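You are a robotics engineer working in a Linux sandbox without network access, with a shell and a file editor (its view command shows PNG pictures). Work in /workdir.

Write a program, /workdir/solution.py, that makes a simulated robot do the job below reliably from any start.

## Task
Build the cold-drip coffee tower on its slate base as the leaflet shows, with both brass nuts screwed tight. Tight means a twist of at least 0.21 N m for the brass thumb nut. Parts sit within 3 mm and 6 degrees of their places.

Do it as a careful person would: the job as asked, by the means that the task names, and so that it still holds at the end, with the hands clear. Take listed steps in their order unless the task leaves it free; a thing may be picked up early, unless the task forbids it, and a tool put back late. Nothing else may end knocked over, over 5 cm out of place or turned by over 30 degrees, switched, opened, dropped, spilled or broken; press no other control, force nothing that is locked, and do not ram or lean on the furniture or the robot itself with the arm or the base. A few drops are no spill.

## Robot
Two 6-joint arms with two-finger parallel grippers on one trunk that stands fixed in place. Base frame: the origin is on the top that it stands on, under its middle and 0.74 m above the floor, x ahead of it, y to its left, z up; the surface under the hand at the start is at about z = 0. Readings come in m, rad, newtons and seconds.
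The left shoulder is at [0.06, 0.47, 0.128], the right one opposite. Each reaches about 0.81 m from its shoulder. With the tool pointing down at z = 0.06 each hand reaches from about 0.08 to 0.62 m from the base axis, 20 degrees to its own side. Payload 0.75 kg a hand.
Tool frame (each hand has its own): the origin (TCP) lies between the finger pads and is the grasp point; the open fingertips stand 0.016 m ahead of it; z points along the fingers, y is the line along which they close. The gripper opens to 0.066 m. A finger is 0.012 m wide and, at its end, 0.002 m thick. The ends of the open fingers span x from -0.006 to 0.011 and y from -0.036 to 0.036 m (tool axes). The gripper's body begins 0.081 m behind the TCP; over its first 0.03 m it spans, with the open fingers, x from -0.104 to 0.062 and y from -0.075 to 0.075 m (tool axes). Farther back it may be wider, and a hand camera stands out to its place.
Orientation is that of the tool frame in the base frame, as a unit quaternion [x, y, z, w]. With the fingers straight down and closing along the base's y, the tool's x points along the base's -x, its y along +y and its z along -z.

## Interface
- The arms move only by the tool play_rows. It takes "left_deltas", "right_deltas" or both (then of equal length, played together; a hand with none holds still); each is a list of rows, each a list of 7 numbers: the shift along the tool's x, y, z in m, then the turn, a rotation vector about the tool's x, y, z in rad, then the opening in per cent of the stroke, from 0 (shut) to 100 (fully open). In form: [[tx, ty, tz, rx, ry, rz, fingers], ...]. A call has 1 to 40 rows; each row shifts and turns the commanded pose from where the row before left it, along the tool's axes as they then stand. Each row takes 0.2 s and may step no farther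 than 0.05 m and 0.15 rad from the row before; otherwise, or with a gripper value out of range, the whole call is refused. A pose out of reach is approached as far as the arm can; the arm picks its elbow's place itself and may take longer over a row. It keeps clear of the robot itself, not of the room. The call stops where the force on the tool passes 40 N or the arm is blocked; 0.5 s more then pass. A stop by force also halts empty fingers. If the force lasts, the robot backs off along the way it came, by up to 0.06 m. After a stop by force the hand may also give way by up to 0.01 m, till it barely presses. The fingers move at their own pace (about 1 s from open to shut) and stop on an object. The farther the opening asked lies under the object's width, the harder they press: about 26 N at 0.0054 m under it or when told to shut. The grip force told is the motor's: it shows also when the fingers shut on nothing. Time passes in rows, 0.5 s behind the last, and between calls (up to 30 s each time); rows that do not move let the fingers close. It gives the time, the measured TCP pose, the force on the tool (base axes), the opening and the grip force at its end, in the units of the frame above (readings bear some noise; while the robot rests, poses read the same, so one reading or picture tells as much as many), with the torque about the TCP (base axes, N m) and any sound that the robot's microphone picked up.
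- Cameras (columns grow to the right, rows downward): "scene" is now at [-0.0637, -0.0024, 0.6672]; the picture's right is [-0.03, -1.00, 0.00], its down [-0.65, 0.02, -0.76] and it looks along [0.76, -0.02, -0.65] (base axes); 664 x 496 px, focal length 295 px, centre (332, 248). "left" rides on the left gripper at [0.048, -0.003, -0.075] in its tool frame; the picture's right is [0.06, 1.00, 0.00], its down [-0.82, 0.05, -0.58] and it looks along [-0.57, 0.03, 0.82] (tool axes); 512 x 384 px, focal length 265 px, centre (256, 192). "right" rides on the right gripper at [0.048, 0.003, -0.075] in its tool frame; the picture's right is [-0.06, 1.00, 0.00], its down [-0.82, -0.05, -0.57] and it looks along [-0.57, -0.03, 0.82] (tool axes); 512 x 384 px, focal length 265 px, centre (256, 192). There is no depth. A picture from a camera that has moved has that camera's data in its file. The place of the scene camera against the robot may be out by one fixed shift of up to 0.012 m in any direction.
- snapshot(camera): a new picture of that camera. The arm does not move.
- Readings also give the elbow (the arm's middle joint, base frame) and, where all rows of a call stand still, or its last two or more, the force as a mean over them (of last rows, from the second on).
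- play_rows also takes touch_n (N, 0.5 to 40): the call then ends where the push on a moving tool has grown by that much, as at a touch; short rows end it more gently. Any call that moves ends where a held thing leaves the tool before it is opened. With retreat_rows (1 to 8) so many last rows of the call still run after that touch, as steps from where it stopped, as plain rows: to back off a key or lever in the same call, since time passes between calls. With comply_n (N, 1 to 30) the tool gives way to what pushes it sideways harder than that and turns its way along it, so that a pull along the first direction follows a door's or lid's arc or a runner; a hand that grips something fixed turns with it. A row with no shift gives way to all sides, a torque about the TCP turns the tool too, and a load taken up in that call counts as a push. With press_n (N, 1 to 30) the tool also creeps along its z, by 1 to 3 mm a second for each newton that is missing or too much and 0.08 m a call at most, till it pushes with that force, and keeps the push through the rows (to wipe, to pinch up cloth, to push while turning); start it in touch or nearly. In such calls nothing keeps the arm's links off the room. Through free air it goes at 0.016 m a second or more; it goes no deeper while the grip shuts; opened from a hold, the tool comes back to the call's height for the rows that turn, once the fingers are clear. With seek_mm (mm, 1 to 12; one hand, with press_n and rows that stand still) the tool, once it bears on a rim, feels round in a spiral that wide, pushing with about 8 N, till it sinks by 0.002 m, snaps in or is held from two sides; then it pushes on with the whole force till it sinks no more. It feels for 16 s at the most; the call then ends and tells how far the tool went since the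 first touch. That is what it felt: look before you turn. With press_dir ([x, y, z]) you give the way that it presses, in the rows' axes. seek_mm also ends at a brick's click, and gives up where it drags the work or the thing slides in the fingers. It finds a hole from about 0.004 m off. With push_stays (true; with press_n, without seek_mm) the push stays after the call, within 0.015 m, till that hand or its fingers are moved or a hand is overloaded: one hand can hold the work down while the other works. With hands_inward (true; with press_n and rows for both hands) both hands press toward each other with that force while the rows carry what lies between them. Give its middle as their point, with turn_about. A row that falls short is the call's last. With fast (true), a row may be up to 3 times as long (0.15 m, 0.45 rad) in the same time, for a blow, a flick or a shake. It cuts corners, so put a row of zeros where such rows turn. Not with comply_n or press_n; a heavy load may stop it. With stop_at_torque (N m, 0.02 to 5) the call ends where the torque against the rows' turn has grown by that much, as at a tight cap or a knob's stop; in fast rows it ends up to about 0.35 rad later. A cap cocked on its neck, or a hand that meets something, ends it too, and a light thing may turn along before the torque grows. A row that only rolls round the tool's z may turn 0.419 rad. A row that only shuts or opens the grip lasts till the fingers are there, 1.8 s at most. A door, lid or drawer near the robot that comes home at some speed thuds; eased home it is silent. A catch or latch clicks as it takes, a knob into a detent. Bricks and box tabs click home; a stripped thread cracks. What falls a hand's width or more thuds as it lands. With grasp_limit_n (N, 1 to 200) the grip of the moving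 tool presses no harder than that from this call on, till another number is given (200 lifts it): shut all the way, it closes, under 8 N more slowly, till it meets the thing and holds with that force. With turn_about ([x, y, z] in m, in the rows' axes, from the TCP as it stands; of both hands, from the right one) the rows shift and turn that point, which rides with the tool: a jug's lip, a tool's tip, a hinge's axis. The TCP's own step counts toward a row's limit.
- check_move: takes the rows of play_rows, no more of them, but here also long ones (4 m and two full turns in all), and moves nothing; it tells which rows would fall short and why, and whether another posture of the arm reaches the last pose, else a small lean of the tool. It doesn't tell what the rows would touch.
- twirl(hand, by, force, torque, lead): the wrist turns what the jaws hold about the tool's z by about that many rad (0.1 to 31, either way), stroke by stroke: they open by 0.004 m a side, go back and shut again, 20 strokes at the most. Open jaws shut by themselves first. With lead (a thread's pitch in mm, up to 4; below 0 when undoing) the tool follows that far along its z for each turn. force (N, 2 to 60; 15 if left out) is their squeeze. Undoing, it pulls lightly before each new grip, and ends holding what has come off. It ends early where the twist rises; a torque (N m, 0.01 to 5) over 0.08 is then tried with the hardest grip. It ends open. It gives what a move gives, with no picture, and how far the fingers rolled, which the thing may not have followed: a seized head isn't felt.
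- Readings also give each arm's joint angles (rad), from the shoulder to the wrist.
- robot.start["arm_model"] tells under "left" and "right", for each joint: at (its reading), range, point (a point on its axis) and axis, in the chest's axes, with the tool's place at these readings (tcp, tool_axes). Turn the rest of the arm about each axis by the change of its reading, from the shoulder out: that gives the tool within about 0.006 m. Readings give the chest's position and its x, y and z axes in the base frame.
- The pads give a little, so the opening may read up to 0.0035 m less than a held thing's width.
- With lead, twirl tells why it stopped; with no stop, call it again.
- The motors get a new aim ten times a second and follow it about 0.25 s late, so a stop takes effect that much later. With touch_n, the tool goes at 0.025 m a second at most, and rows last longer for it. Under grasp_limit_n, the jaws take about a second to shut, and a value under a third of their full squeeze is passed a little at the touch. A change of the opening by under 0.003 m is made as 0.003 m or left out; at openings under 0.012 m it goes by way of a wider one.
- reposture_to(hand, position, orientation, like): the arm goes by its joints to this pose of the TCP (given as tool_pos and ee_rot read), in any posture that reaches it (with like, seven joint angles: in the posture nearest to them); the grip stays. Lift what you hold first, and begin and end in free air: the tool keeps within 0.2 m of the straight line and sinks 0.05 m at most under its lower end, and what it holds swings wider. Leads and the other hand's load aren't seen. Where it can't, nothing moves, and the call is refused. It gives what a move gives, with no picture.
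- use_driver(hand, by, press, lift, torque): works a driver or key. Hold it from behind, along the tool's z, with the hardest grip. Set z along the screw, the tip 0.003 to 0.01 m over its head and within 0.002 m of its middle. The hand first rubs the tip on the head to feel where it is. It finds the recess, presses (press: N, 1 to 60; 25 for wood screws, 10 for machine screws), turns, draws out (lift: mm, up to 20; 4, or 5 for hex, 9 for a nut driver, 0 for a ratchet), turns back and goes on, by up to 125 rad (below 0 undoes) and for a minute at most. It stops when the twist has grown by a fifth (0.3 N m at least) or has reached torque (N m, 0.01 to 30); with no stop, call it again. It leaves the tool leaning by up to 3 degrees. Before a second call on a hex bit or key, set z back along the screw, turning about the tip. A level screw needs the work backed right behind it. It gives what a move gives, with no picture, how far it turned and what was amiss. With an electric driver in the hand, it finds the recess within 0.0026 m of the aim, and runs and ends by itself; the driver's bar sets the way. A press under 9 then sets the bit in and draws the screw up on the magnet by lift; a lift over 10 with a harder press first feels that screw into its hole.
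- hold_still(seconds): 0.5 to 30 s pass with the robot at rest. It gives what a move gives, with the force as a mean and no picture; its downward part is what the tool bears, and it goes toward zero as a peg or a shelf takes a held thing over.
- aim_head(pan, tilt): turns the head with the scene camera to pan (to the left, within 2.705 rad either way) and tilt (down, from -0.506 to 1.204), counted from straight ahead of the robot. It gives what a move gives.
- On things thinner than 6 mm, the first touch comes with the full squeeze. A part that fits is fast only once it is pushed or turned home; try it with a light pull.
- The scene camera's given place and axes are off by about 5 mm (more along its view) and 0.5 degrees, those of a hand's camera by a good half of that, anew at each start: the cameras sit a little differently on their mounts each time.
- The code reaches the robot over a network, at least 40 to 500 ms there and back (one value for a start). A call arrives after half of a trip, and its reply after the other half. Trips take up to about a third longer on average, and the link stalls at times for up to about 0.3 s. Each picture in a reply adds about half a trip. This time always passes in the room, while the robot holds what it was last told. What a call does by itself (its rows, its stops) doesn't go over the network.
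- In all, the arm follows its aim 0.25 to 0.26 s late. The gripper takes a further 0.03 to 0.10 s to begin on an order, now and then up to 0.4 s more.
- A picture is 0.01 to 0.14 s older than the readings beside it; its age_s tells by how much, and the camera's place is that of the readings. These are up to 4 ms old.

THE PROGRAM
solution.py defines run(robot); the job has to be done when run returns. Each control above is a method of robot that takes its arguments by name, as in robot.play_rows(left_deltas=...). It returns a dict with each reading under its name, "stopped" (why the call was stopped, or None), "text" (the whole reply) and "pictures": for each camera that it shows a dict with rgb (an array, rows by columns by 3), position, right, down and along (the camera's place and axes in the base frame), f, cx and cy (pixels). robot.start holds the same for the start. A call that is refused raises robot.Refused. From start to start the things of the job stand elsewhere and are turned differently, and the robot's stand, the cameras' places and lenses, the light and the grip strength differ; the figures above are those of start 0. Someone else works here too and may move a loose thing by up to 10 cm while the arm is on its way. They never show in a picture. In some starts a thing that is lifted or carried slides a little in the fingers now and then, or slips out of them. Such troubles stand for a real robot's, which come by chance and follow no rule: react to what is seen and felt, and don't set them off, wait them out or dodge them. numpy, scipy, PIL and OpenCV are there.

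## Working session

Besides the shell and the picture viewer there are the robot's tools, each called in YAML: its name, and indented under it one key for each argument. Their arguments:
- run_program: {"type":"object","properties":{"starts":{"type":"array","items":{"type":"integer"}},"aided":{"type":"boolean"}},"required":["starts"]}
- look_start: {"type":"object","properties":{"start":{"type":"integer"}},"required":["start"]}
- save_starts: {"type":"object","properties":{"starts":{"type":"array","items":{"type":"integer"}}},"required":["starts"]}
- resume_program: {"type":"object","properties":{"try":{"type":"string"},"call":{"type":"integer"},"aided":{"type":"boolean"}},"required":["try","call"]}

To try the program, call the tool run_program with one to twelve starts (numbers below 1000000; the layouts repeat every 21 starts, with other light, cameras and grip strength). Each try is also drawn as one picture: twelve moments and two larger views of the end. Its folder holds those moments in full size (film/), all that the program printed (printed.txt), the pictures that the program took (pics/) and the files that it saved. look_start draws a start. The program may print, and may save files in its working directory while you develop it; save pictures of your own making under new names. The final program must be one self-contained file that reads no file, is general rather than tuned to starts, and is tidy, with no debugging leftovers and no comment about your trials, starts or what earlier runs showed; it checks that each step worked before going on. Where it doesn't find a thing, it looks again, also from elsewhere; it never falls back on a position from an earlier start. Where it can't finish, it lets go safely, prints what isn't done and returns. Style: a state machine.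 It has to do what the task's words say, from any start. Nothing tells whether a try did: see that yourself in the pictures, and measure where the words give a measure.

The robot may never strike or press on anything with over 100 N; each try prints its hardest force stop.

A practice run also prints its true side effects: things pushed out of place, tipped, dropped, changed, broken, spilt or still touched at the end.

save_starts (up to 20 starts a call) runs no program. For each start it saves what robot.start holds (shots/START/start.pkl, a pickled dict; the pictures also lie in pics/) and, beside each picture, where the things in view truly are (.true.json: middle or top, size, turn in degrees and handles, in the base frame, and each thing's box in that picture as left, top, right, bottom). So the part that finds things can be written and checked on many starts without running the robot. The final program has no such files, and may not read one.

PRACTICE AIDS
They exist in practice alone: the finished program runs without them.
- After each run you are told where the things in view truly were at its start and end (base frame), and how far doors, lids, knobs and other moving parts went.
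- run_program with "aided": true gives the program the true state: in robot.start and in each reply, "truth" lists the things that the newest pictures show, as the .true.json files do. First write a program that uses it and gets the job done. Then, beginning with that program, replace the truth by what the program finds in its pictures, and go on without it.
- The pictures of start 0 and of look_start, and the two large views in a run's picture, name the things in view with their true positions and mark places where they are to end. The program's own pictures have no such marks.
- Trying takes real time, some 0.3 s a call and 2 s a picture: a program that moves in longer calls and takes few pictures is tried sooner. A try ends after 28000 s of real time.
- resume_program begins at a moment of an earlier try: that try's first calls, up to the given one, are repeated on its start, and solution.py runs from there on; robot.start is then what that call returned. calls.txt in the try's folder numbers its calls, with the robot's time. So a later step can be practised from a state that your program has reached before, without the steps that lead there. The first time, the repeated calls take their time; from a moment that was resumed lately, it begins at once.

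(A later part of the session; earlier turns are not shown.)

```bash
cd /workdir && cat src/40_arm.py src/45_planning.py
```

```text
# ---------------------------------------------------------------- one arm

class Setback(Exception):
    """A step did not go as planned."""


def camera_pose(picture):
    left, _, right = np.linalg.svd(np.column_stack([picture["right"], picture["down"], picture["along"]]))
    return frame(picture["position"], left @ right)


class Arm:
    """Moves one hand in true coordinates. The scene learns how these differ from the readings.

    Friction leaves each joint short of its aim, so the aim leads by that much in the way the joint moves.
    Every row also trembles a little, which eases the friction: many short rows land best.
    """
    DRAG = np.array([2.5, 14.0, 8.0, 3.5, 3.5, 3.5]) / 1000
    TREMBLE = spread(0.5, 0.12)
    EASE = np.array([4.0, 0.6, 4.0, 8.0, 8.0, 8.0]) / 1000

    def __init__(self, robot, side, scene):
        self.robot, self.side, self.scene = robot, side, scene
        self.shoulder = scene.add(Body(None, frame(SHOULDERS[side])), spread(5, (0.4, 0.4, 0)))
        self.joints = scene.add(Linkage(self.shoulder), np.array([1.0, 0.6, 0.6, 3.5, 2.5, 3.5]) * DEG)
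        self.tool = scene.add(Body(self.joints, solid=GRIPPER), spread(0, 0))
        self.fingers = {side: Body(self.tool, solid=solid) for side, solid in FINGERS.items()}
        self.read(robot.start)
        mount = inverse(self.pose) @ camera_pose(robot.start["pictures"][side])
        self.camera = scene.add(Body(self.tool, mount), spread(2.5, 0.25))
        self.grasp = scene.add(Body(self.tool, frame(PAD)), spread(0, 0))
        self.load = None
        self.aim = self.goal = self.angles
        self.aim_doubt = 2.0
        self.opening = FULL_OPEN

    def read(self, reply):
        self.reply = reply
        angles = np.delete(reply[self.side + "_joint angles"], 2) * JOINT_SIGNS[self.side]
        frames = link_frames(angles)
        point = frames[-1][:3, 3]
        gearing = jacobian(frames, point)[:3]
        miss = reply[self.side + "_tool_pos"] - SHOULDERS[self.side] - point
        self.joints.angles = angles + gearing.T @ np.linalg.solve(gearing @ gearing.T + 0.01 * np.eye(3), miss)
        self.width = reply[self.side + "_gripper_width"]
        for side, body in self.fingers.items():
            body.local = frame((0, side * self.width / 2, 0))

    @property
    def angles(self):
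        return self.joints.angles

    @property
    def pose(self):
        return self.tool.pose

    def limbs(self):
        return [self.tool, *self.fingers.values(), Body(None, self.joints.frames(self.angles)[2], FOREARM_HULL)]

    def solve(self, pose, spare=-0.03):
        """The joint readings that go with a true tool pose, or None without that much room to the limits."""
        angles = joint_angles(inverse(self.shoulder.local) @ pose @ inverse(self.tool.local))
        if angles is None:
            return None
        angles = angles - self.joints.local
        return angles if (angles > JOINT_LOW + spare).all() and (angles < JOINT_HIGH - spare).all() else None

    def straight(self, start, end, step):
        """Joint readings along a straight line, without its start; None where it leaves the arm's reach."""
        change = step_between(start, end)
        count = max(1, int(np.ceil(max(norm(change[:3]), 0.2 * norm(change[3:])) / step)))
        path = [self.solve(nudged(start, change * (k + 1) / count)) for k in range(count)]
        return None if any(angles is None for angles in path) else path

    def play(self, rows, **options):
        """Plays rows and tells whether they all ran."""
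        for first in range(0, len(rows), 40):
            self.read(self.robot.play_rows(**{self.side + "_deltas": rows[first:first + 40]}, **options))
            if self.reply["stopped"] or "out of reach" in self.reply["text"]:
                return False
        return True

    def rows_between(self, start, end):
        before, after = link_frames(start)[-1], link_frames(end)[-1]
        change = inverse(before) @ after
        shift, spin = change[:3, 3], turn_vector(change[:3, :3])
        if norm(shift) > 0.048 or norm(spin) > 0.145:
            middle = (start + end) / 2
            return self.rows_between(start, middle) + self.rows_between(middle, end)
        return [[*map(float, shift), *map(float, spin), float(100 * self.opening / FULL_OPEN)]]

    def command(self, aims, **options):
        """Takes the aim through these joint angles, lets the arm come to rest and tells whether it got through."""
        aims = [self.aim, *aims, aims[-1]]
        done = self.play([row for pair in zip(aims, aims[1:]) for row in self.rows_between(*pair)], **options)
        self.aim = aims[-1] if done else self.angles
        return done

    def lead(self, angles, change):
        frames = link_frames(angles)
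        tremble = np.linalg.norm(np.linalg.pinv(jacobian(frames, frames[-1][:3, 3])) * self.TREMBLE, axis=1)
        return np.sign(change) * np.maximum(0, self.DRAG - 0.42 * tremble * np.log1p(tremble / (np.abs(change) + 1e-9)))

    def follow(self, path, free=True, **options):
        """Goes through joint readings, a row each, and slows down at the end."""
        path = [self.angles, *path]
        while stride(path[-2], path[-1]) > 3 * MM:
            path.insert(-1, (path[-2] + path[-1]) / 2)
        self.goal = path[-1]
        self.aim_doubt = min(2.0, self.aim_doubt + 0.1 + stride(self.angles, self.goal) / (70 * MM))
        done = self.command([end + self.lead(end, end - start) for start, end in zip(path, path[1:])], **options)
        if done and free:
            self.learn()
        return done

    def learn(self):
        """Puts a share of the last move's miss down to the aim lying elsewhere than thought."""
        self.aim_doubt /= 1 + self.aim_doubt
        self.aim = self.aim + self.aim_doubt * (self.angles - self.goal)

    def glide(self, pose, step=8 * MM, **options):
        path = self.straight(self.pose, pose, step)
        if path is None:
            raise Setback("a straight move leaves the arm's reach")
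        return self.follow(path, **options)

    def miss(self, pose, tip):
        """The step that would bring a point in the tool's frame to where it lies with the tool at that pose."""
        return step_between(self.pose @ frame(tip), pose @ frame(tip))

    def nudge(self, pose, tip, rows=8, **options):
        """One small move toward a pose. It spares the shoulder, which has most friction."""
        gearing = jacobian(self.joints.frames(self.angles), carry(self.pose, tip))
        eased = gearing.T * np.square(self.EASE)[:, None]
        change = eased @ np.linalg.solve(gearing @ eased + np.diag(spread(0.1, 0.15) ** 2), self.miss(pose, tip))
        return self.follow(np.linspace(self.angles, self.angles + change, rows + 1)[1:], **options)

    def settle(self, pose, tip=(0, 0, 0), within=0.7 * MM):
        for _ in range(5):
            miss = self.miss(pose, tip)
            if norm(miss[:2]) < within and abs(miss[2]) < within + 0.6 * MM and norm(miss[3:]) < 1.2 * DEG:
                break
            self.nudge(pose, tip)

    def grip(self, opening, **options):
        """Moves the jaws, after taking any push off the arm."""
        if (np.abs(self.aim - self.angles) > self.DRAG)[1:3].any():
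            self.command([self.angles])
        self.opening = min(opening, FULL_OPEN)
        self.command([self.aim] * 2, **options)

    def view(self):
        """A new picture. The hand's small stray from its calibration is unknown again."""
        reply = self.robot.snapshot(camera=self.side)
        self.scene.put(self.tool, self.joints, self.joints.pose, spread(0.35, 0.08))
        return View(reply["pictures"][self.side], self.camera)


# ---------------------------------------------------------------- planning

LOOK_BACK = 70 * MM
HOVER = 7 * MM
LIFT = 50 * MM


def backed(pose, distance=LOOK_BACK):
    return pose @ frame((0, 0, -distance))


def strain(angles):
    """Grows as the wrist or the elbow comes straight and as joints near their limits."""
    spare = np.minimum(angles - JOINT_LOW, JOINT_HIGH - angles)
    return float(np.exp(-spare / (0.1, 0.05, 0.17, 0.3, 0.2, 0.1)) @ (1, 1, 6, 1, 1, 1) + 0.1 * angles[3] ** 2)


class Room:
    """How much room an arm, with its jaws that far open and perhaps a load, has among some things."""
    FAR = 30 * MM
    FOREARM_RADII = np.array([44, 44, 42, 30, 28, 28, 30, 42, 44, 44, 44, 44]) * MM

    def __init__(self, arm, things, opening, load=None):
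        self.arm = arm
        self.things = [(thing.solid, inverse(thing.pose)) for thing in things]
        self.centres = np.array([thing.centre for thing in things])
        self.radii = np.array([thing.solid.radius for thing in things])
        groups = [(GRIPPER.skin(13 * MM), 7 * MM)]
        for side, solid in FINGERS.items():
            tips, roots = solid.skin(3 * MM), solid.skin(8 * MM)
            groups += [(points + (0, side * opening / 2, 0), margin) for points, margin in
                       ((tips[tips[:, 2] > -10 * MM], 0), (roots[roots[:, 2] < -10 * MM], 2 * MM))]
        if load:
            groups.append((carry(load[1], load[0].skin(7 * MM)), 0))
        self.points = np.vstack([points for points, _ in groups])
        self.margins = np.concatenate([np.full(len(points), margin) for points, margin in groups] + [self.FOREARM_RADII])

    def gaps(self, angles):
        """The gap to the table and to each thing."""
        frames = self.arm.joints.frames(angles)
        points = np.vstack([carry(frames[5], self.points), np.linspace(frames[2][:3, 3], frames[3][:3, 3], 12)])
        near = cdist(self.centres, points) - self.margins < self.radii[:, None] + self.FAR
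        return np.array([(points[:, 2] - self.margins).min()]
                        + [(solid.distance(carry(back, points[close])) - self.margins[close]).min()
                           for (solid, back), close in zip(self.things, near) if close.any()])

    def crowding(self, angles):
        gaps = self.gaps(angles)
        return 3 * np.exp(-gaps / (3 * MM)).sum() + 0.3 * np.exp(-gaps / (10 * MM)).sum() if gaps.min() > -2 * MM else np.inf

    def route(self, goal):
        """Joint readings from here to the goal: up by the shoulder as little as will do, over and down."""
        start = self.arm.angles
        ends = [(angles, min(self.gaps(angles).min(), self.FAR)) for angles in (start, goal)]
        raises = (0, 0.1, 0.2, 0.35, 0.5, 0.75)

        @cache
        def leg(a, b, roomy):
            path = np.linspace(a, b, int(stride(np.array(a), b) / (12 * MM)) + 2)[1:]
            for angles in path[np.argsort(np.arange(len(path)) % 5)]:
                needed = min(roomy, *(min(gap, 0.6 * gap) - 1 * MM + 0.1 * stride(angles, end) for end, gap in ends))
                if self.gaps(angles).min() < needed:
                    return None
            return [*path[:-1][1::2], path[-1]]

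        def raised(angles, by):
            return tuple(np.maximum(angles - (0, by, 0, 0, 0, 0), np.minimum(angles, JOINT_LOW)))

        for roomy in (25 * MM, 12 * MM, 3 * MM):
            for first, last in sorted(product(raises, raises), key=sum):
                stops = [tuple(start), raised(start, first), raised(goal, last), tuple(goal)]
                legs = [(a, b, roomy) for a, b in zip(stops, stops[1:]) if a != b]
                if all(leg(*ends_of_leg) for ends_of_leg in legs[::2] + legs[1::2]):
                    return [angles for ends_of_leg in legs for angles in leg(*ends_of_leg)] or [goal]
        raise Setback("no free way for the arm")


class Visit:
    """A tool pose with the stages (pose, room) on the way to it and from it."""

    def __init__(self, arm, hold, pose, stages):
        self.arm, self.hold, self.pose, self.stages = arm, hold, pose, stages
        self.path = list(takewhile(lambda angles: angles is not None, (arm.solve(pose, 0) for pose, _ in stages)))
        smooth = len(self.path) == len(stages) and np.ptp(self.path, axis=0).max() < 1.5
        self.strain = max(map(strain, self.path)) if smooth else np.inf

    @cached_property
    def cost(self):
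        return self.strain + max(room().crowding(angles) for angles, (_, room) in zip(self.path, self.stages))

    def swinging(self, angles):
        """Grows with the wrist's roll on the way from these joint angles, which tips the load over."""
        change = angles - self.path[0]
        return 0.12 * (change[3] * np.cos(self.path[0][4]) + change[5]) ** 2


def cheapest(visits, limit=np.inf, extra=lambda visit: 0.0):
    best = None
    for visit in sorted(visits, key=lambda visit: visit.strain):
        if visit.strain < limit and visit.strain + extra(visit) < limit and visit.cost + extra(visit) < limit:
            best, limit = visit, visit.cost + extra(visit)
    return best


def viewpoints(arm, point, distance, room):
    """Visits that have a point at that distance before the hand's camera, clear of the fingers."""
    aim = frame(-arm.camera.local[:3, 3] - distance * np.array([-0.32, 0, 0.95]))
    for bearing, lean, roll in product(range(0, 360, 20), range(-15, 110, 15), (0, 90, 155, -155, -90)):
        pose = frame(point, tool_axes(bearing * DEG, lean * DEG, roll * DEG)) @ aim
        if pose[2, 3] > 0.12:
            yield Visit(arm, None, pose, [(pose, lambda: room)])


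class Place(Thing):
    """Where a part is to go, how far it sinks in there and what more will then stand round it."""

    def __init__(self, kind, pose, sink, around=()):
        super().__init__(kind, pose)
        self.sink, self.around, self.puttings = sink, list(around), {}


@dataclass
class Way:
    cost: float = 16.0
    part: Thing = None
    taking: Visit = None
    place: Place = None


def clearings(things):
    """Level spots on the table or on a board, the roomiest and handiest first."""
    cell = 10 * MM
    xs, ys = np.arange(0.16, 0.68, cell), np.arange(-0.5, 0.5, cell)
    tops = np.pad(np.zeros((len(xs) - 2, len(ys) - 2)), 1, constant_values=1)
    for thing in things:
        points = carry(thing.pose, thing.solid.skin(8 * MM))
        cells = np.clip(np.round((points[:, :2] - (xs[0], ys[0])) / cell), 0, np.array(tops.shape) - 1).astype(int)
        np.maximum.at(tops, tuple(cells.T), points[:, 2])
    level = (cv2.morphologyEx(tops, cv2.MORPH_GRADIENT, np.ones((2, 2))) < 3 * MM) & (tops < 12 * MM)
    room = cv2.distanceTransform(level.astype(np.uint8), cv2.DIST_L2, 5) * cell
    reach = cdist(lattice(xs, ys), np.array(list(SHOULDERS.values()))[:, :2]).min(1).reshape(tops.shape)
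    worth = (room > 30 * MM) * (1 + np.minimum(room, 70 * MM) - 0.1 * np.abs(reach - 0.42))
    while worth.any():
        x, y = np.unravel_index(worth.argmax(), worth.shape)
        yield np.array([xs[x], ys[y], tops[x, y]])
        cv2.circle(worth, (int(y), int(x)), 9, 0, -1)


class Planner:
    """Finds ways to take a part and to put it somewhere. It shuns tool poses like those that have failed."""

    def __init__(self, arms, part, things, shunned=()):
        self.arms, self.part, self.kind, self.shunned = arms, part, part.kind, shunned
        self.others = [thing for thing in things if thing is not part]
        self.known_takings = {}

    def rooms(self, arm, hold, around, *more):
        """Makers of the room with open jaws, among more things, and of the room with the part in the hand."""
        return (cache(lambda: Room(arm, [*around, *more], hold.opening)),
                cache(lambda: Room(arm, around, hold.width, (self.kind.solid, inverse(hold.local)))))

    def visit(self, arm, hold, pose, stages):
        visit = Visit(arm, hold, pose, stages)
        visit.strain += 2.5 * sum(norm(step_between(pose, failed) / spread(25, 22)) < 1 for failed in self.shunned)
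        return visit

    def takings(self, arm, hold, part):
        if (arm, hold, part) not in self.known_takings:
            empty, laden = self.rooms(arm, hold, self.others, part)
            poses = [part.pose @ turned_by @ hold.local for turned_by in self.kind.turns]
            visits = [self.visit(arm, hold, pose, [(pose, empty), (backed(pose, 20 * MM), empty), (backed(pose), empty),
                                                   (shifted(pose, UP * LIFT), laden)])
                      for pose in poses if pose[2, 2] < 0.1 and abs(pose[2, 1]) < 0.45]
            self.known_takings[arm, hold, part] = [visit for visit in visits if visit.strain < Way.cost]
        return self.known_takings[arm, hold, part]

    def puttings(self, arm, hold, place):
        if (arm, hold) not in place.puttings:
            empty, laden = self.rooms(arm, hold, self.others + place.around)
            poses = [place.pose @ turned_by @ hold.local for turned_by in self.kind.turns]
            hovers = [shifted(pose, UP * (place.sink + HOVER)) for pose in poses]
            visits = [self.visit(arm, hold, pose, [(hover, laden), (pose, empty), (backed(hover), laden),
                                                   (backed(pose), empty), (shifted(pose, UP * place.sink / 2), empty)])
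                      for pose, hover in zip(poses, hovers) if pose[2, 2] < 0.3 and abs(pose[2, 1]) < 0.3]
            place.puttings[arm, hold] = [visit for visit in visits if visit.strain < Way.cost]
        return place.puttings[arm, hold]

    def transfer(self, part, place, limit=Way.cost):
        """The best way to bring the part, as it lies there, to a place; one without a taking if none is under the limit."""
        way = Way(limit)
        for hold, arm in product(sorted(self.kind.holds, key=lambda hold: hold.cost), self.arms):
            takings = self.takings(arm, hold, part) if hold.cost < way.cost else []
            easiest = cheapest(takings, way.cost - hold.cost)
            for side in (1, -1) if easiest else ():
                putting = cheapest([visit for visit in self.puttings(arm, hold, place) if side * visit.path[0][5] > 0],
                                   way.cost - hold.cost - easiest.cost)
                taking = putting and cheapest(takings, way.cost - hold.cost - putting.cost,
                                              lambda visit: putting.swinging(visit.path[0]))
                if taking:
                    way = Way(hold.cost + taking.cost + putting.cost + putting.swinging(taking.path[0]), part, taking, place)
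        return way

    def rests(self, away=0.0):
        """Places at least that far off where the part could be set down, with what speaks against each."""
        kind = self.kind
        attitudes = [(0.0, rot_z(k * 45 * DEG) @ kind.rest) for k in range(1 if kind.round else 2 * kind.folds)]
        if kind.name in ("dripper", "globe"):
            attitudes = []
        if kind.name in ("carafe", "beaker", "sieve", "nut", "dripper", "globe"):
            attitudes += [(2.0 * bool(attitudes), rot_z(k * 45 * DEG) @ rot_y(90 * DEG)) for k in range(8)]
        for spot in islice((spot for spot in clearings(self.others) if norm(spot - self.part.centre) > away), 14):
            for cost, axes in attitudes:
                rest = Place(kind, shifted(kind.solid.standing(spot, axes), UP * spot[2]), 8 * MM)
                if clearance(Thing(kind, shifted(rest.pose, UP * 5 * MM)), self.others) > 3 * MM:
                    yield cost, rest

    def relay(self, place, away=0.0):
        """The best way to set the part down so that it can be brought to its place from there, with the cost of both."""
        way = Way(2 * Way.cost)
        for cost, rest in self.rests(away):
            first = self.transfer(self.part, rest, min(Way.cost, way.cost - cost - 1.5))
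            if first.taking:
                first.cost += cost + self.transfer(rest, place, min(Way.cost, way.cost - cost - first.cost)).cost
                way = first if first.cost < way.cost - 1e-6 else way
        return way


def clearance(thing, others):
    points = carry(thing.pose, thing.solid.skin(8 * MM))
    return min(other.solid.distance(carry(inverse(other.pose), points)).min() for other in others)


def spun(pose, centre, angle):
    return frame(centre, rot_z(angle)) @ frame(-centre) @ pose


def steady_run(room, poses):
    """For each of a row of tool poses, whether the arm can work well there and go on smoothly to the next."""
    path = [room.arm.solve(pose, 0.05) for pose in poses]
    return [a is not None and b is not None and np.abs(a - b).max() < 0.35 and a[2] > 0.87 and strain(a) < 2
            and room.crowding(a) < 3 for a, b in zip(path, path[1:] + path[-1:])]


def leading(flags):
    return len(list(takewhile(bool, flags)))


def best_stroke(arms, nut, things):
    """The angle and the first visit of the widest sweep in which an arm can turn a nut that sits there."""
    found, step = [(0.0, None)], 6 * DEG
    for arm, hold in product(arms, NUT_HOLDS):
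        room = Room(arm, things, hold.opening)
        poses = [frame(nut, rot_z(-k * step)) @ hold.local for k in range(-30, 30)]
        fine = steady_run(room, poses)
        for first in np.flatnonzero(fine):
            visit = Visit(arm, hold, poses[first], [(backed(poses[first], back * MM), lambda room=room: room)
                                                    for back in (0, 25, 70)])
            found.append((min(leading(fine[first + 1:]) * step, 140 * DEG), visit))
    return next(pair for pair in best(found, len(found)) if not pair[1] or pair[1].cost < 6)


def best_haul(arms, base, site, others):
    """The taking and the tool's poses for the longest leg of dragging the base toward a site, or None."""
    shift, yaw = site[:3, 3] - base.pose[:3, 3], wrap(heading(site[:, 0]) - base.yaw, np.pi)
    found = []
    for spin, (late, later) in product((yaw, yaw - np.copysign(np.pi, yaw)), ((1, 1), (1, 3), (3, 1))):
        course = [nudged(base.pose, np.r_[shift * share ** late, UP * spin * share ** later])
                  for share in np.linspace(0, 1, 12 + int(abs(spin) / (4 * DEG)) * later)]
        gap = min(clearance(Thing(base.kind, pose), others) for pose in course[2::2])
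        for arm, hold, turned_by in product(arms, base.kind.holds, base.kind.turns) if gap > 3 * MM else ():
            poses = [pose @ turned_by @ hold.local for pose in course]
            room = cache(lambda arm=arm, hold=hold: Room(arm, others, hold.opening))
            taking = Visit(arm, hold, poses[0], [(poses[0], room), (backed(poses[0]), room)])
            if taking.strain < 3 and taking.cost < 5:
                count = 2 * leading(steady_run(room(), poses[::2]))
                worth = 20 * min(count / len(poses), 1) - 3 * abs(spin) - taking.cost - 10 * np.exp(-gap / (6 * MM))
                found += [(worth, (taking, poses[:count]))] * (count > len(poses) / 4)
    return best(found)[0][1] if found else None


def best_sites(arms, base, others):
    """Poses for the base at which the arms can build the tower, the easiest first."""
    planners, left = [], list(others)
    for step in STEPS:
        part = next((thing for thing in left if thing.kind is step.kind), None)
        left = [thing for thing in left if thing is not part]
        planners.append(part and Planner(arms, part, left))

    def cost(site, numbers):
        tower, total = [Thing(base.kind, site)] + [Thing(step.kind, site @ step.local) for step in STEPS], 0
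        for number in numbers:
            planner, part, built = planners[number], tower[number + 1], tower[:number + 1]
            if part.kind.name == "nut":
                total += 4 / (0.2 + best_stroke(arms, part.pose[:3, 3] - UP * NUT_TRAVEL / 2, left + built)[0])
            elif planner:
                total += planner.transfer(planner.part, Place(part.kind, part.pose, part.kind.sink, built), 12).cost
        return total

    sites = [frame(base.pose[:3, 3], rot_z(45 * DEG + wrap(base.yaw - 45 * DEG, np.pi)))]
    for x, yaw in product((0.41, 0.43, 0.45, 0.47, 0.5), (20, 30, 60, 68, 76, 85)):
        row = [frame((x, y, 0), rot_z(yaw * DEG)) for y in np.arange(-0.15, 0.16, 0.015)]
        sites.append(max(row, key=lambda site: min(clearance(Thing(base.kind, site), others), 0.025) - 0.15 * abs(site[1, 3])))
    gaps = [clearance(Thing(base.kind, site), others) for site in sites]
    ranked = [(2 * (site is sites[0]) - 8 * np.exp(-gap / (8 * MM)), site) for site, gap in zip(sites, gaps) if gap > 5 * MM]
    for numbers, kept in (((0, 1, 4, 8), 12), ((9, 10), 6), ((2, 3), 6)):
        ranked = best([(worth - cost(site, numbers), site) for worth, site in ranked], kept)
    return [site for _, site in ranked] + sites[:1]
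```

```bash
cd /workdir && cat src/50_bench.py src/60_skills.py; cat harness.py
```

```text
# ---------------------------------------------------------------- the bench: what stands where, and looking

def polar(side, bearing, radius, height, lean, roll):
    """A tool pose given from a shoulder, angles in degrees."""
    point = SHOULDERS[side] * (1, 1, 0) + compass(bearing * DEG) * radius + UP * height
    return frame(point, tool_axes(bearing * DEG, lean * DEG, roll * DEG))


PARKED = {"left": (40, 0.3, 0.32, 0, 0), "right": (-40, 0.3, 0.32, 0, 0)}
SURVEY = {"left": [(-25, 0.5, 0.29, 40, 160), (-40, 0.56, 0.29, 55, 160), (-10, 0.26, 0.29, 55, 160),
                   (10, 0.34, 0.29, 10, 90), (10, 0.26, 0.29, 10, 90), (-10, 0.26, 0.29, -10, 0)],
          "right": [(25, 0.46, 0.29, 40, -160), (0, 0.42, 0.29, 10, -90), (-10, 0.26, 0.29, 10, -90),
                    (30, 0.34, 0.31, 0, 0)]}


class Bench:
    """The robot and the things whose places are known."""

    def __init__(self, robot):
        self.robot, self.scene = robot, Scene()
        self.arms = [Arm(robot, side, self.scene) for side in SHOULDERS]
        self.things = []
        self.head = None

    def all(self, name):
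        return [thing for thing in self.things if thing.kind.name == name]

    @property
    def base(self):
        return self.all("base")[0]

    def add(self, thing, doubt):
        self.things.append(self.scene.add(thing, doubt))

    def missing(self):
        kinds = [step.kind for step in STEPS]
        return [kind for k, kind in enumerate(kinds) if kinds[:k].count(kind) >= len(self.all(kind.name))]

    def landmarks(self):
        return [thing for thing in self.things if not thing.kind.round and thing.kind.name != "leaflet"
                and all(thing is not arm.load for arm in self.arms)]

    def other(self, arm):
        return self.arms[arm is self.arms[0]]

    def room(self, arm):
        load = arm.load and (arm.load.solid, inverse(arm.pose) @ arm.load.pose)
        around = [thing for thing in self.things if thing is not arm.load] + self.other(arm).limbs()
        return Room(arm, around, max(arm.width, arm.opening), load)

    def travel(self, arm, pose):
        goal = arm.solve(pose)
        if goal is None or not arm.follow(self.room(arm).route(goal)):
            raise Setback("the arm did not get there")

    def park(self, arm):
        pose = polar(arm.side, *PARKED[arm.side])
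        if norm(step_between(arm.pose, pose)[:3]) > 50 * MM:
            self.travel(arm, pose)

    def fit(self, arm, view, bodies, **options):
        others = [body for body in (*self.things, *arm.fingers.values()) if body not in bodies]
        return {body: trace for (_, body), trace in self.scene.fit([view], bodies, others, **options).items()}

    def frozen(self, view):
        """The view with its camera and the arms fixed where they stand now."""
        limbs = [limb for arm in self.arms for limb in arm.limbs() if limb is not view.camera.parent]
        view.camera = Body(None, view.camera.pose)
        view.screens = [(limb.solid, inverse(view.camera.pose) @ limb.pose) for limb in limbs]
        return view

    def overview(self):
        if not self.head:
            self.robot.aim_head(pan=0.12, tilt=0.85)
        picture = self.robot.snapshot(camera="scene")["pictures"]["scene"]
        self.head = self.head or self.scene.add(Body(None, camera_pose(picture)), spread(12, 0.6))
        return View(picture, self.head)

    def survey(self):
        """Finds the big things from the head, calibrates the arms on them and returns the views."""
        self.things = [Search([self.overview()], []).sweep(KINDS["leaflet"])[1]]
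        for arm in self.arms:
            self.park(arm)
            self.scene.loosen(arm.shoulder, spread((12, 12, 0), 0))
        self.things, view = [], self.overview()
        for name in GROUNDS:
            share, thing = Search([view], self.things).sweep(KINDS[name])
            self.add(thing, spread((6, 6, 0), (0, 0, 1.5)) * (name != "base"))
        self.scene.fit([view], self.things)
        views = [self.calibrate(arm, count) for arm in self.arms for count in range(len(SURVEY[arm.side]))]
        view.camera = Body(None, self.head.pose)
        return [view, *views]

    def calibrate(self, arm, count):
        self.park(self.other(arm))
        self.travel(arm, polar(arm.side, *SURVEY[arm.side][count]))
        view = arm.view()
        self.fit(arm, view, list(arm.fingers.values()), slide=20 * (count == 0), reaches=(10, 6, 4, 2))
        self.fit(arm, view, self.landmarks(), slide=(45, 12, 8)[min(count, 2)],
                 rolls=(0,) if count else range(-12, 13, 2), reaches=(12, 7, 4, 2))
        self.fit(arm, view, self.all("leaflet"))
        return self.frozen(view)

    def look_at(self, point, distance, count):
        """Views of a point from that many sides."""
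        rooms = {arm: Room(arm, self.things, FULL_OPEN) for arm in self.arms}
        visits = [visit for arm, room in rooms.items() for visit in viewpoints(arm, point, distance, room)]
        around = [thing for thing in self.things if not thing.covers(point)]
        views = []

        def dullness(visit):
            eye = carry(visit.pose, visit.arm.camera.local[:3, 3])
            alike = sum(np.exp(-(angle_between(eye - point, view.camera.pose[:3, 3] - point) / 0.7) ** 2) for view in views)
            hidden = not len(unhidden(point[None] - eye, [(thing.solid, shifted(thing.pose, -eye)) for thing in around]))
            return (4 * (angle_between(eye - point, UP) - 40 * DEG) ** 2 + 4 * alike + 5 * hidden
                    + stride(visit.arm.angles, visit.path[0]))

        for _ in range(count):
            visit = cheapest(visits, extra=dullness)
            if visit:
                self.park(self.other(visit.arm))
                visit.arm.opening = FULL_OPEN
                self.travel(visit.arm, visit.pose)
                view = visit.arm.view()
                self.fit(visit.arm, view, self.landmarks())
                views.append(self.frozen(view))
        return views

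    def spot(self, views, thorough):
        """Adds the missing parts that show in these views, the doubtful ones after a closer look."""
        for merit, thing in best(Search(views, self.things).parts(self.missing(), thorough), len(STEPS)):
            if Search.FAINT < merit < Search.SURE:
                close = Search(self.look_at(thing.centre, 0.24, 2), self.things)
                merit, thing = close.examine(thing.kind, thing.centre, thing.yaw, thorough)
            if merit > Search.LIKELY:
                self.add(thing, spread(1.5, 3 if thing.kind.round else 1))

    def place_of(self, step):
        return self.base.pose @ frame((step[1] * MM, 0, step[2] * MM))

    def plan(self, part, place):
        best = None
        for arm in self.arms:
            best = Planner(arm, part, self.things).transfer(place, best[0] if best else np.inf) or best
        if not best:
            raise Setback("no way to bring the " + part.kind.name)
        return best[1:]

    def take(self, part, taking):
        arm = taking.arm
        self.park(self.other(arm))
        arm.opening = FULL_OPEN
        local = inverse(part.pose) @ taking.pose
        self.travel(arm, backed(taking.pose))
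        view = arm.view()
        self.scene.loosen(part, spread((3, 3, 1), 1))
        self.fit(arm, view, [t for t in self.landmarks() if t is not part] + list(arm.fingers.values()))
        self.fit(arm, view, [part], slide=12, reaches=(8, 4, 2))
        arm.glide(backed(part.pose @ local, 30 * MM))
        view = arm.view()
        self.fit(arm, view, [part])
        arm.opening = ajar(taking.hold.width)
        arm.glide(backed(part.pose @ local, 14 * MM), 5 * MM)
        arm.settle(backed(part.pose @ local, 14 * MM), within=1.5 * MM)
        arm.glide(part.pose @ local, 5 * MM)
        arm.settle(part.pose @ local, within=0.8 * MM)
        arm.grip(0)
        if not -5 * MM < arm.width - taking.hold.width < 2 * MM:
            raise Setback("the jaws missed the " + part.kind.name)
        held = inverse(arm.pose) @ part.pose
        held[1, 3] -= carry(held @ local, PAD)[1]
        self.scene.put(arm.grasp, arm.tool, arm.pose @ frame(PAD), spread((1, 0.5, 1), (1.5, 2.5, 1)))
        self.scene.put(part, arm.grasp, arm.pose @ held, spread(0, 0))
        arm.load = part
        arm.glide(shifted(arm.pose, UP * LIFT), 6 * MM)
        self.check_load(arm)

    def check_load(self, arm):
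        view = arm.view()
        self.scene.loosen(arm.grasp, spread((1, 0.2, 1), (0.5, 2, 0.5)))
        self.fit(arm, view, [arm.load], reaches=(12, 7, 4, 2))
        self.fit(arm, view, self.landmarks() + list(arm.fingers.values()))

    def seated(self, arm, place, near):
        """The tool pose, close to a given one, that has the load at its place."""
        held = inverse(arm.pose) @ arm.load.pose
        axes = (inverse(place) @ near @ held)[:3, :3]
        spin = np.arctan2(axes[1, 0] - axes[0, 1], axes[0, 0] + axes[1, 1])
        if arm.load.kind.folds < 24:
            spin -= wrap(spin, 2 * np.pi / arm.load.kind.folds)
        return place @ frame(axes=rot_z(spin)) @ inverse(held)

    def bring(self, part, putting, step):
        arm, rise = putting.arm, UP * (part.kind.sink + HOVER)
        self.travel(arm, backed(shifted(self.seated(arm, self.place_of(step), putting.pose), rise)))
        self.check_load(arm)
        arm.glide(shifted(self.seated(arm, self.place_of(step), putting.pose), rise))

    def put(self, part, putting, step):
        arm, rise = putting.arm, UP * (part.kind.sink + HOVER)
        self.bring(part, putting, step)
        for attempt in range(8):
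            self.check_load(arm)
            aside = compass(2.4 * attempt) * 0.6 * MM * np.sqrt(max(0, attempt - 1))
            goal = shifted(self.seated(arm, self.place_of(step), putting.pose), aside)
            left = self.lower(arm, goal)
            self.scene.loosen(self.base, spread((1, 1, 0), (0, 0, 0.7)))
            if left < 2.5 * MM:
                break
            arm.glide(shifted(goal, rise), 4 * MM)
        self.leave(arm, goal, step)

    def leave(self, arm, goal, step):
        part = arm.load
        arm.grip(ajar(arm.width))
        arm.load = None
        self.scene.put(part, self.base, self.place_of(step), spread(2, 2))
        arm.glide(backed(arm.pose, 25 * MM), 6 * MM)
        arm.opening = FULL_OPEN
        arm.glide(backed(goal))
        view = arm.view()
        self.fit(arm, view, [t for t in self.landmarks() if t is not part])
        self.fit(arm, view, [part])

    def lower(self, arm, goal):
        """Lets the load down toward a tool pose till it rests, and returns the height that is left."""
        part = arm.load
        tip = carry(inverse(arm.pose) @ part.pose, UP * part.solid.corners[:, 2].min())
        arm.settle(shifted(goal, UP * (part.kind.sink + 4 * MM)), tip, 0.9 * MM)
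        left = wanted = -arm.miss(goal, tip)[2]
        stalls = 0
        while stalls < 1 + (left > 1.5 * MM) and left > -3 * MM:
            wanted = min(wanted, left + 2 * MM) - (10 if 12 * MM < left < part.kind.sink - 28 * MM else 5) * MM
            wanted = max(wanted, left - 10 * MM)
            arm.nudge(shifted(goal, UP * wanted), tip, free=False)
            before, left = left, -arm.miss(goal, tip)[2]
            stalls = (stalls + 1) * (before - left < 1 * MM)
            if before - left > 3 * MM:
                arm.learn()
        return left
# development harness: logs calls, fits and truth
import sys,os,time,traceback
import sol
from aid import *
np.set_printoptions(precision=1,suppress=True,linewidth=200)
class H: f=None; n=0; truth=[]; tag=''; calls=0; t=0; bench=None; last=None
def log(*a):
    if H.f is None: H.f=open('log.txt','w')
    print('%4d'%H.calls,*a,file=H.f,flush=True)
class Spy:
    def __init__(s,rb): s.rb=rb; s.start=rb.start; s.Refused=rb.Refused; s.rec=[]; H.truth=rb.start.get('truth') or []
    def __getattr__(s,name):
        def call(**k):
            r=getattr(s.rb,name)(**k); H.calls+=1; H.t=r.get('time_s',H.t)
            if r.get('truth') and r.get('pictures'): H.truth=r['truth']; watch()
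            if r.get('pictures'): H.n+=1
            s.rec.append((name,k,{**r,'pictures':{c:{**p,'rgb':cv2.imencode('.png',p['rgb'])[1]} for c,p in (r.get('pictures') or {}).items()}}))
            ex=[l for l in r['text'].split('\n') if not l.startswith(('left_','right_','time','chest','head','left joints','right joints','truth','taken'))]
            if ex and name!='snapshot': log('  !',name,ex)
            return r
        return call
    def save(s): pickle.dump((s.start,s.rec),open('rec.pkl','wb'))
def things(): 
    t=H.truth; return t['things'] if isinstance(t,dict) else t
SEEN=[]
def watch():
    used=[]
    for t in sorted([t for t in things() if kind_name(t['name']) and 'centre' in t],key=lambda t:min([norm(np.subtract(t['centre'],o['centre'])) for o in SEEN if o['name']==t['name']],default=9)):
        same=[o for o in SEEN if o['name']==t['name']]; c=[o for o in same if not any(o is u for u in used)]
        o=min(c,key=lambda o:norm(np.subtract(t['centre'],o['centre'])),default=None); d=norm(np.subtract(t['centre'],o['centre'])) if o else 9
        if d>.015 and len(same)<1+(kind_name(t['name']) in('nut','post')): o=dict(t); o['c0']=t['centre'],t.get('tilt'); SEEN.append(o); d=0
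        if o is None: continue
        used.append(o); o.update(t)
        held=H.bench and any(a.load and a.load.kind.name==kind_name(t['name']) for a in H.bench.arms)
        if norm(np.subtract(t['centre'],o['c0'][0]))>.004 or abs(t.get('tilt',0)-(o['c0'][1] or 0))>6:
            if not held: log('  TRUTH MOVED',t['name'],o['c0'],'->',t['centre'],t.get('tilt'))
            o['c0']=t['centre'],t.get('tilt')
def gauge():
    b=H.bench; T=[]
    for n in ('frame board','glassware board'):
        T+=[(np.array(o['centre'][:2]),t.pose[:2,3]) for o in SEEN if kind_name(o['name'])==n for t in b.all(n)]
    if len(T)<2: return np.eye(4)
    a=heading(T[1][0]-T[0][0])-heading(T[1][1]-T[0][1]); R=rot_z(a); return frame(np.r_[(T[0][0]+T[1][0])/2,0]-R@np.r_[(T[0][1]+T[1][1])/2,0],R)
def truth_of(b):
    c=[t for t in SEEN if kind_name(t['name'])==b.kind.name]
    return min(c,key=lambda t:norm(t['centre']-b.centre)) if c else None
def say(b):
    t=truth_of(b); tilt=angle_between(b.pose[:3,2],UP)/DEG
    return '%s tilt %.1f'%(b.kind.name,tilt)+(' err %s ttilt %s'%((carry(gauge(),b.centre)-t['centre'])*1e3,t['tilt']) if t else ' at %s'%(b.centre*1e3))
def overlay(view,traces):
    if not hasattr(view,'m'): view.m=np.ascontiguousarray((255*(view.rgb/255.)**.7).astype(np.uint8)); view.n=H.n; cv2.putText(view.m,'%d %s'%(H.n,H.tag),(3,14),0,0.5,(255,255,0),1)
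    for t in traces:
        for p,b in zip(np.round(t.pixels).astype(int),t.border):
            if 0<=p[0]<view.m.shape[1] and 0<=p[1]<view.m.shape[0]: view.m[p[1],p[0]]=(0,255,0) if b else (255,0,255)
    os.makedirs('o',exist_ok=True); cv2.imwrite('o_%03d.jpg'%view.n,view.m[...,::-1],[1,95,cv2.IMWRITE_JPEG_SAMPLING_FACTOR,0x111111])
def wrap_(cls,name,after=None,before=None):
    f=getattr(cls,name)
    def g(s,*a,**k):
        if before: before(s,*a,**k)
        r=f(s,*a,**k)
        if after: after(s,r,*a,**k)
        return r
    setattr(cls,name,g)
def after_fit(s,r,arm,view,bodies,**k):
    overlay(view,r.values()); main=[b for b in bodies if hasattr(b,'kind') and (len(bodies)<3 or b.kind.name=='base') and r[b].length>20]
    ln=sum(t.length for t in r.values())
    log('fit',H.n,'sup %.2f len %d'%(sum(t.length*t.support for t in r.values())/(ln+1e-9),ln),*['| %.2f %s'%(r[b].support,say(b)) for b in main], *(['grasp',step_between(frame(PAD),arm.grasp.local)/spread(1,1)] if bodies==[arm.load] else []))
wrap_(Bench,'fit',after_fit)
wrap_(Arm,'grip',lambda s,r,o,**k:log('grip %.1f -> %.1f force %.1f'%(o*1e3,s.width*1e3,s.reply[s.side+'_finger_force'])))
def an(s,r,pose,tip,rows=8,**k): log('   nudge rows',rows,'miss',s.miss(pose,tip)/spread(1,1),'z %.1f'%(carry(s.pose,tip)[2]*1e3),'F',np.array(s.reply[s.side+'_force']),'lead',(s.aim-s.angles)*1e3)
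wrap_(Arm,'nudge',an)
def aided_things(b):
    for a in b.arms: b.park(a)
def seed(b,T):
    for t in true_things(T):
        if not any(o.kind is t.kind and norm(o.centre-t.centre)<.02 for o in b.things):
            if t.kind.name=='base' and (t.pose[:3,3]-SHOULDERS['right'])@t.pose[:3,0]<0: t.local=t.local@frame(axes=rot_z(np.pi))
            b.things.append(b.scene.add(t,spread((.5,.5,0),(0,0,.4)) if t.kind.folds<24 else spread(1,1)))
def begin(robot):
    b=Bench(robot); H.bench=b; seed(b,things())
    for a in b.arms: b.park(a)
    robot.aim_head(pan=0.12,tilt=0.85); robot.snapshot(camera='scene'); seed(b,things())
    for a in b.arms: b.calibrate(a); log('joints',a.joints.local/DEG)
    return b
def guarded(f):
    def run(robot):
        spy=Spy(robot)
        try: f(spy)
        except Exception: log(traceback.format_exc()); print(traceback.format_exc()[-300:])
        finally: spy.save()
    return run
# ---- state pickles for resume_program
def _ids(robot):
    d={'robot':robot,'GRIPPER':GRIPPER,**{'F%d'%k:v for k,v in FINGERS.items()}}
    for n,k in KINDS.items(): d['K'+n]=k; d['S'+n]=k.solid
    return d
def dump(b,name):
    ids={id(v):k for k,v in _ids(b.robot).items()}
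    class P(pickle.Pickler):
        def persistent_id(s,o): return ids.get(id(o))
    P(open('state_%s.pkl'%name,'wb')).dump((b,H.calls,H.n)); log('STATE',name,'call',H.calls)
def load(robot,path):
    ids=_ids(robot)
    class U(pickle.Unpickler):
        def persistent_load(s,k): return ids[k]
    b,H.calls,H.n=U(open('/workdir/runs/'+path,'rb')).load(); H.bench=b
    for a in b.arms:
        if 'lead' in a.__dict__: a.aim=a.goal=a.angles+a.__dict__.pop('lead'); a.aim_doubt=2
    return b
def reseed(b,part):
    t=truth_of(part)
    if t and norm(t['centre']-part.centre)>.006:
        log('MOVED',say(part)); b.scene.put(part,None,true_pose(t),spread(1,1)); return True
```

```bash
cd /workdir && for f in aid.py rp.py t4.py t8.py dry.py main1.py nut4.py ed.py w1.py; do echo "#### $f"; cat $f; done
```

```text
#### aid.py
# truth -> Things (development only)
from sol import *
import json,pickle
def kind_name(n):
    for k in ('stopper','carafe','funnel','beaker','sieve','spreader','nut','dripper','globe','post','leaflet','base','frame board','glassware board'):
        if k in n: return k
    if 'shelf' in n: return n.split()[0]+' shelf'
def true_pose(t):
    k=kind_name(t['name']); c=np.array(t['centre']); R=rot_z(t['yaw']*DEG)
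    if k in ('base','leaflet') or 'board' in k: return frame(c*[1,1,0],R)
    if 'shelf' in k: return frame(c-[0,0,.005],R)
    if k=='post':
        if t['tilt']>45: R=R@rot_x(-np.pi/2)
        return frame(c-R[:,2]*.092,R)
    return frame(c-KINDS[k].solid.centre)
def shot_truth(s):
    T={}
    for c in ('scene','left','right'):
        for t in json.load(open(f'/workdir/shots/{s}/pics/000_{c}.true.json'))['things']: T[t['name'],tuple(t['centre'])]=t
    return list(T.values())
def true_things(T): return [Thing(KINDS[kind_name(t['name'])],true_pose(t)) for t in T if 'yaw' in t and kind_name(t['name'])]
class Fake:
    def __init__(s,st): s.start=st
def desc(v):
    R=v.pose[:3,:3]; q=v.arm.solve(v.pose)
    return '%4.1f b%4d l%3d r%d q3 %.2f q4 %5.2f q5 %.2f'%(v.cost,heading(R[:,2])/DEG,np.arccos(-R[2,2])/DEG,(R[2,0]>1e-6)*1,q[2],q[3],q[4])
#### rp.py
# replay robot: feeds recorded replies to changed code
import os,sys; sys.path.insert(0,'/workdir'); os.makedirs('/tmp/rp',exist_ok=True)
from harness import *
from vis import draw
import glob
def record(run,s):
    st,rec=pickle.load(open('/workdir/runs/%03d_start%d/rec.pkl'%(run,s),'rb')); return st,rec
def decode(r): return {**r,'pictures':{c:{**p,'rgb':cv2.imdecode(p['rgb'],1)} for c,p in r['pictures'].items()}}
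class Replay:
    class Refused(Exception): pass
    def __init__(s,run,start,at=0): s.start,s.rec=record(run,start); s.i=at
    def snapshot(s,camera):
        while s.rec[s.i][0]!='snapshot' or s.rec[s.i][1]['camera']!=camera: s.i+=1
        s.i+=1; return decode(s.rec[s.i-1][2])
    def play_rows(s,**k):
        j=s.i
        while j<len(s.rec) and s.rec[j][0]!='snapshot': j+=1
        j-=1
        while s.rec[j][0]=='snapshot': j-=1
        return s.rec[j][2]
    aim_head=hold_still=play_rows
def surveyed(run,s):
    SEEN.clear(); H.calls=H.n=0; cwd=os.getcwd(); os.chdir('/tmp/rp')
    b=Bench(Spy(Replay(run,s))); H.bench=b; watch(); v=b.survey(); os.chdir(cwd); return b,v
#### t4.py
# site scan with the real planner
from aid import *
import sys,time
def world(s):
    st=pickle.load(open(f'shots/{s}/start.pkl','rb')); b=Bench(Fake(st)); b.things=[b.scene.add(Thing(KINDS[n],p),spread(1,1)) for n,p in pickle.load(open(f'worlds/{s}.pkl','rb'))]; return b
def scan(b,x,y,yaw,verbose=0):
    base=Thing(KINDS['base'],frame((x,y,0),rot_z(yaw*DEG))); loose=[t for t in b.things if t is not b.base]; tower=[base]; out=[]
    for name,px,pz in STEPS:
        place=base.pose@frame((px*MM,0,pz*MM)); part=[t for t in loose if t.kind.name==name][0]; r=None
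        for arm in b.arms: r=Planner(arm,part,loose+tower).transfer(place,r[0] if r else 30) or r
        loose.remove(part); out.append('%4.1f'%r[0] if r else '  - ')
        if verbose: print(name,*((r[1].arm.side,'%.1f'%r[0],desc(r[1]),'|',desc(r[2])) if r else ()))
        if name=='nut': out.append('(%s)'%'/'.join('%3d'%(max([a for _,_,a in strokes(arm,place[:3,3]+UP*.004,loose+tower)],default=0)/DEG) for arm in b.arms))
        tower.append(Thing(part.kind,place))
    return ' '.join(out)
if __name__=='__main__':
    b=world(int(sys.argv[1]))
    for x,y,yaw in eval(sys.argv[2]):
        t=time.time(); print('%.2f %5.2f %3d'%(x,y,yaw),scan(b,x,y,yaw),'%.0fs'%(time.time()-t),flush=True)
#### t8.py
from t4 import *
for s in eval(sys.argv[1]):
    b=world(s); O=[t for t in b.things if t is not b.base]; t=time.time(); S=best_sites(b.arms,b.base,O); t1=time.time()-t
    d=lambda p:'(%.2f %.2f %d)'%(p[0,3],p[1,3],round(heading(p[:,0])/DEG)); out=[]
    site=S[0]
    for k in range(4):
        if norm(b.base.pose[:3,3]-site[:3,3])<.008 and abs(wrap(b.base.yaw-heading(site[:,0]),np.pi))<4*DEG: break
        h=best_haul(b.arms,b.base,site,O)
        if not h: out.append('NONE'); break
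        b.base.local=h[1][-1]@inverse(h[0].pose)@b.base.pose; out.append(h[0].arm.side[0]+desc(h[0])[:18]+d(b.base.pose))
    print(s,d(S[-1]),'->',*map(d,S[:3]),'%.0fs'%t1,*out,'%.0fs'%(time.time()-t-t1),flush=True)
    pickle.dump(site,open('worlds/site%d.pkl'%s,'wb'))
#### dry.py
# kinematic dry run of solution.py: python3 dry.py RUNDIR CALL
import sys,os,pickle,importlib.util,time
os.makedirs('/tmp/dry',exist_ok=True); sys.path.insert(0,'/workdir')
from sol import *
st,rec=pickle.load(open('/workdir/runs/%s/rec.pkl'%sys.argv[1],'rb')); n=int(sys.argv[2])
class Dry:
    class Refused(Exception): pass
    def __init__(s):
        s.start=dict(st); s.r=dict(st)
        for _,_,r in rec[:n]: s.r.update({k:v for k,v in r.items() if k not in('pictures','truth')})
        s.q={h:np.delete(s.r[h+'_joint angles'],2)*JOINT_SIGNS[h] for h in SHOULDERS}; s.r['text']=''
    def play_rows(s,**k):
        for h in SHOULDERS:
            for row in k.get(h+'_deltas',[]):
                assert norm(row[:3])<=.05 and norm(row[3:6])<=.15 and 0<=row[6]<=100
                s.q[h]=joint_angles(link_frames(s.q[h])[-1]@frame(row[:3],turn(row[3:6]))); s.r[h+'_gripper_width']=max(row[6]*.00066,.027)
            s.r[h+'_joint angles']=np.insert(s.q[h]*JOINT_SIGNS[h],2,0); s.r[h+'_tool_pos']=link_frames(s.q[h])[-1][:3,3]+SHOULDERS[h]
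        return {**s.r,'pictures':{},'stopped':None}
    def __getattr__(s,n): return lambda **k:{**s.r,'stopped':None}
os.chdir('/tmp/dry'); sp=importlib.util.spec_from_file_location('s','/workdir/solution.py'); m=importlib.util.module_from_spec(sp); sp.loader.exec_module(m); t=time.time(); m.run(Dry()); print('dry done %.1f s'%(time.time()-t))
#### main1.py
import sys; sys.path.insert(0,'/workdir')
from harness import *
@guarded
def run(robot):
    b=begin(robot)
    for i,step in enumerate(STEPS[:10]):
        dump(b,i)
        H.tag=step[0]; part=[t for t in b.all(step[0]) if t.parent is None][0]
        for _ in range(3):
            t0=time.time(); taking,putting=b.plan(part,b.place_of(step)); log('=====',step,taking.arm.side,desc(taking),desc(putting),'%.1f s'%(time.time()-t0))
            b.make_way(taking.arm); taking.arm.opening=FULL_OPEN; b.travel(taking.arm,backed(taking.pose)); robot.snapshot(camera='scene')
            if not reseed(b,part): break
        b.take(part,taking)
        if step[0]=='nut': b.bring(part,putting,step); b.check_load(taking.arm); dump(b,'nut'); break
        b.put(part,putting,step)
        log('RESULT',step_between(b.place_of(step),part.pose)/spread(1,1),truth_of(part))
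#### nut4.py
import sys; sys.path.insert(0,'/workdir')
from harness import *
def spun(pose,c,a): return frame(c,rot_z(a))@frame(-c)@pose
def ok(arm,p):
    q=arm.solve(p,0.05); return q is not None and q[2]>.85
def span(arm,pose,c):
    out=[]
    for s in (1,-1):
        k=0
        while k<25 and ok(arm,spun(pose,c,s*(k+1)*3*DEG)): k+=1
        out.append(s*k*3*DEG)
    return out
def arc(arm,pose,c,a,b,dz=0,**o):
    n=int(abs(b-a)/(4*DEG))+1
    return arm.follow([arm.solve(shifted(spun(pose,c,a+(b-a)*k/n),UP*dz)) for k in range(1,n+1)],**o)
def slow(arm,pose,c,a,b,dz=0,per=1,**o):
    n=int(abs(b-a)/(per*DEG))+1
    return arm.follow([arm.solve(shifted(spun(pose,c,a+(b-a)*k/n),UP*dz)) for k in range(1,n+1)],**o)
@guarded
def run(robot):
    b=load(robot,'023_start9/state_21.pkl'); arm=b.arms[0]; step=STEPS[10]; H.tag='nut'; nut=arm.load
    def tell(s):
        robot.snapshot(camera='scene'); t=truth_of(nut); P=[truth_of(p) for p in b.all('post')]
        log(s,'tool %.1f'%(heading(arm.pose[:,1])/DEG),'w %.1f'%(arm.width*1e3),'true',t['centre'],'rel',t['yaw']-P[1]['yaw'],t['tilt'],'F',arm.reply['left_force'],'T',arm.reply['left_wrist_torque'],'post',[(p['tilt'],p['yaw']) for p in P],'base',truth_of(b.base)['centre'][:2],truth_of(b.base)['yaw'])
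    place=b.place_of(step); c=place[:3,3]; p0,sw=arm.p0,arm.sw
    fwd=unit(p0[:3,2]*(1,1,0))
    for k,tq in zip(range(21,25),(0.05,0.08,0.12,0.12)):
        p=shifted(p0,-UP*k*.3*MM+fwd*6*MM); arm.settle(p,PAD,1*MM); arm.grip(0)
        arc(arm,p,c,0,sw,-2*MM,free=False,stop_at_torque=tq); tell((k,tq))
        a=wrap(heading(arm.pose[:,1])-heading(p[:,1]))
        if abs(a-sw)>8*DEG and k<24: arc(arm,p,c,a,sw,-2*MM,free=False); a=sw
        arm.grip(40*MM); arc(arm,p,c,a,0)
    tell('seated'); dump(b,'seated')
    a=0
    for tq in (0.1,0.15,0.2,0.25,0.3,0.35,0.4,0.5):
        for at in (0.15,0.75):
            arc(arm,p,c,a,sw*at); arm.settle(spun(p,c,sw*at),PAD,1*MM); arm.grip(0); robot.snapshot(camera='left')
            done=slow(arm,p,c,sw*at,sw*at-16*DEG,0,free=False,stop_at_torque=tq); tell(('tight',tq,at,done))
            a=wrap(heading(arm.pose[:,1])-heading(p[:,1]))
            arm.grip(40*MM); tell('open')
#### ed.py
def sub(f,*pairs):
    s=open(f).read()
    for a,b in zip(pairs[::2],pairs[1::2]):
        assert a in s,(f,a); s=s.replace(a,b)
    open(f,'w').write(s)
def between(f,a,b,new):
    s=open(f).read(); i=s.index(a); j=s.index(b,i+1) if b else len(s); open(f,'w').write(s[:i]+new+s[j:])
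#### w1.py
from rp import *
for run,s in eval(sys.argv[1]):
    b,V=surveyed(run,s); out=[]
    for th in (False,True):
        for m,t in Search(V,b.things).parts(b.missing(),th):
            e=norm(carry(gauge(),t.centre)-truth_of(t)['centre'])
            if m<.52 or e>.004: out.append('%s %.2f/%.0f'%(t.kind.name,m,e*1e3))
            if e<.01: b.add(t,spread(1,1))
    print(s,say(b.things[0]),out,[k.name for k in b.missing()],flush=True)
    pickle.dump([(t.kind.name,gauge()@t.pose) for t in b.things],open('worlds/%d.pkl'%s,'wb'))
```

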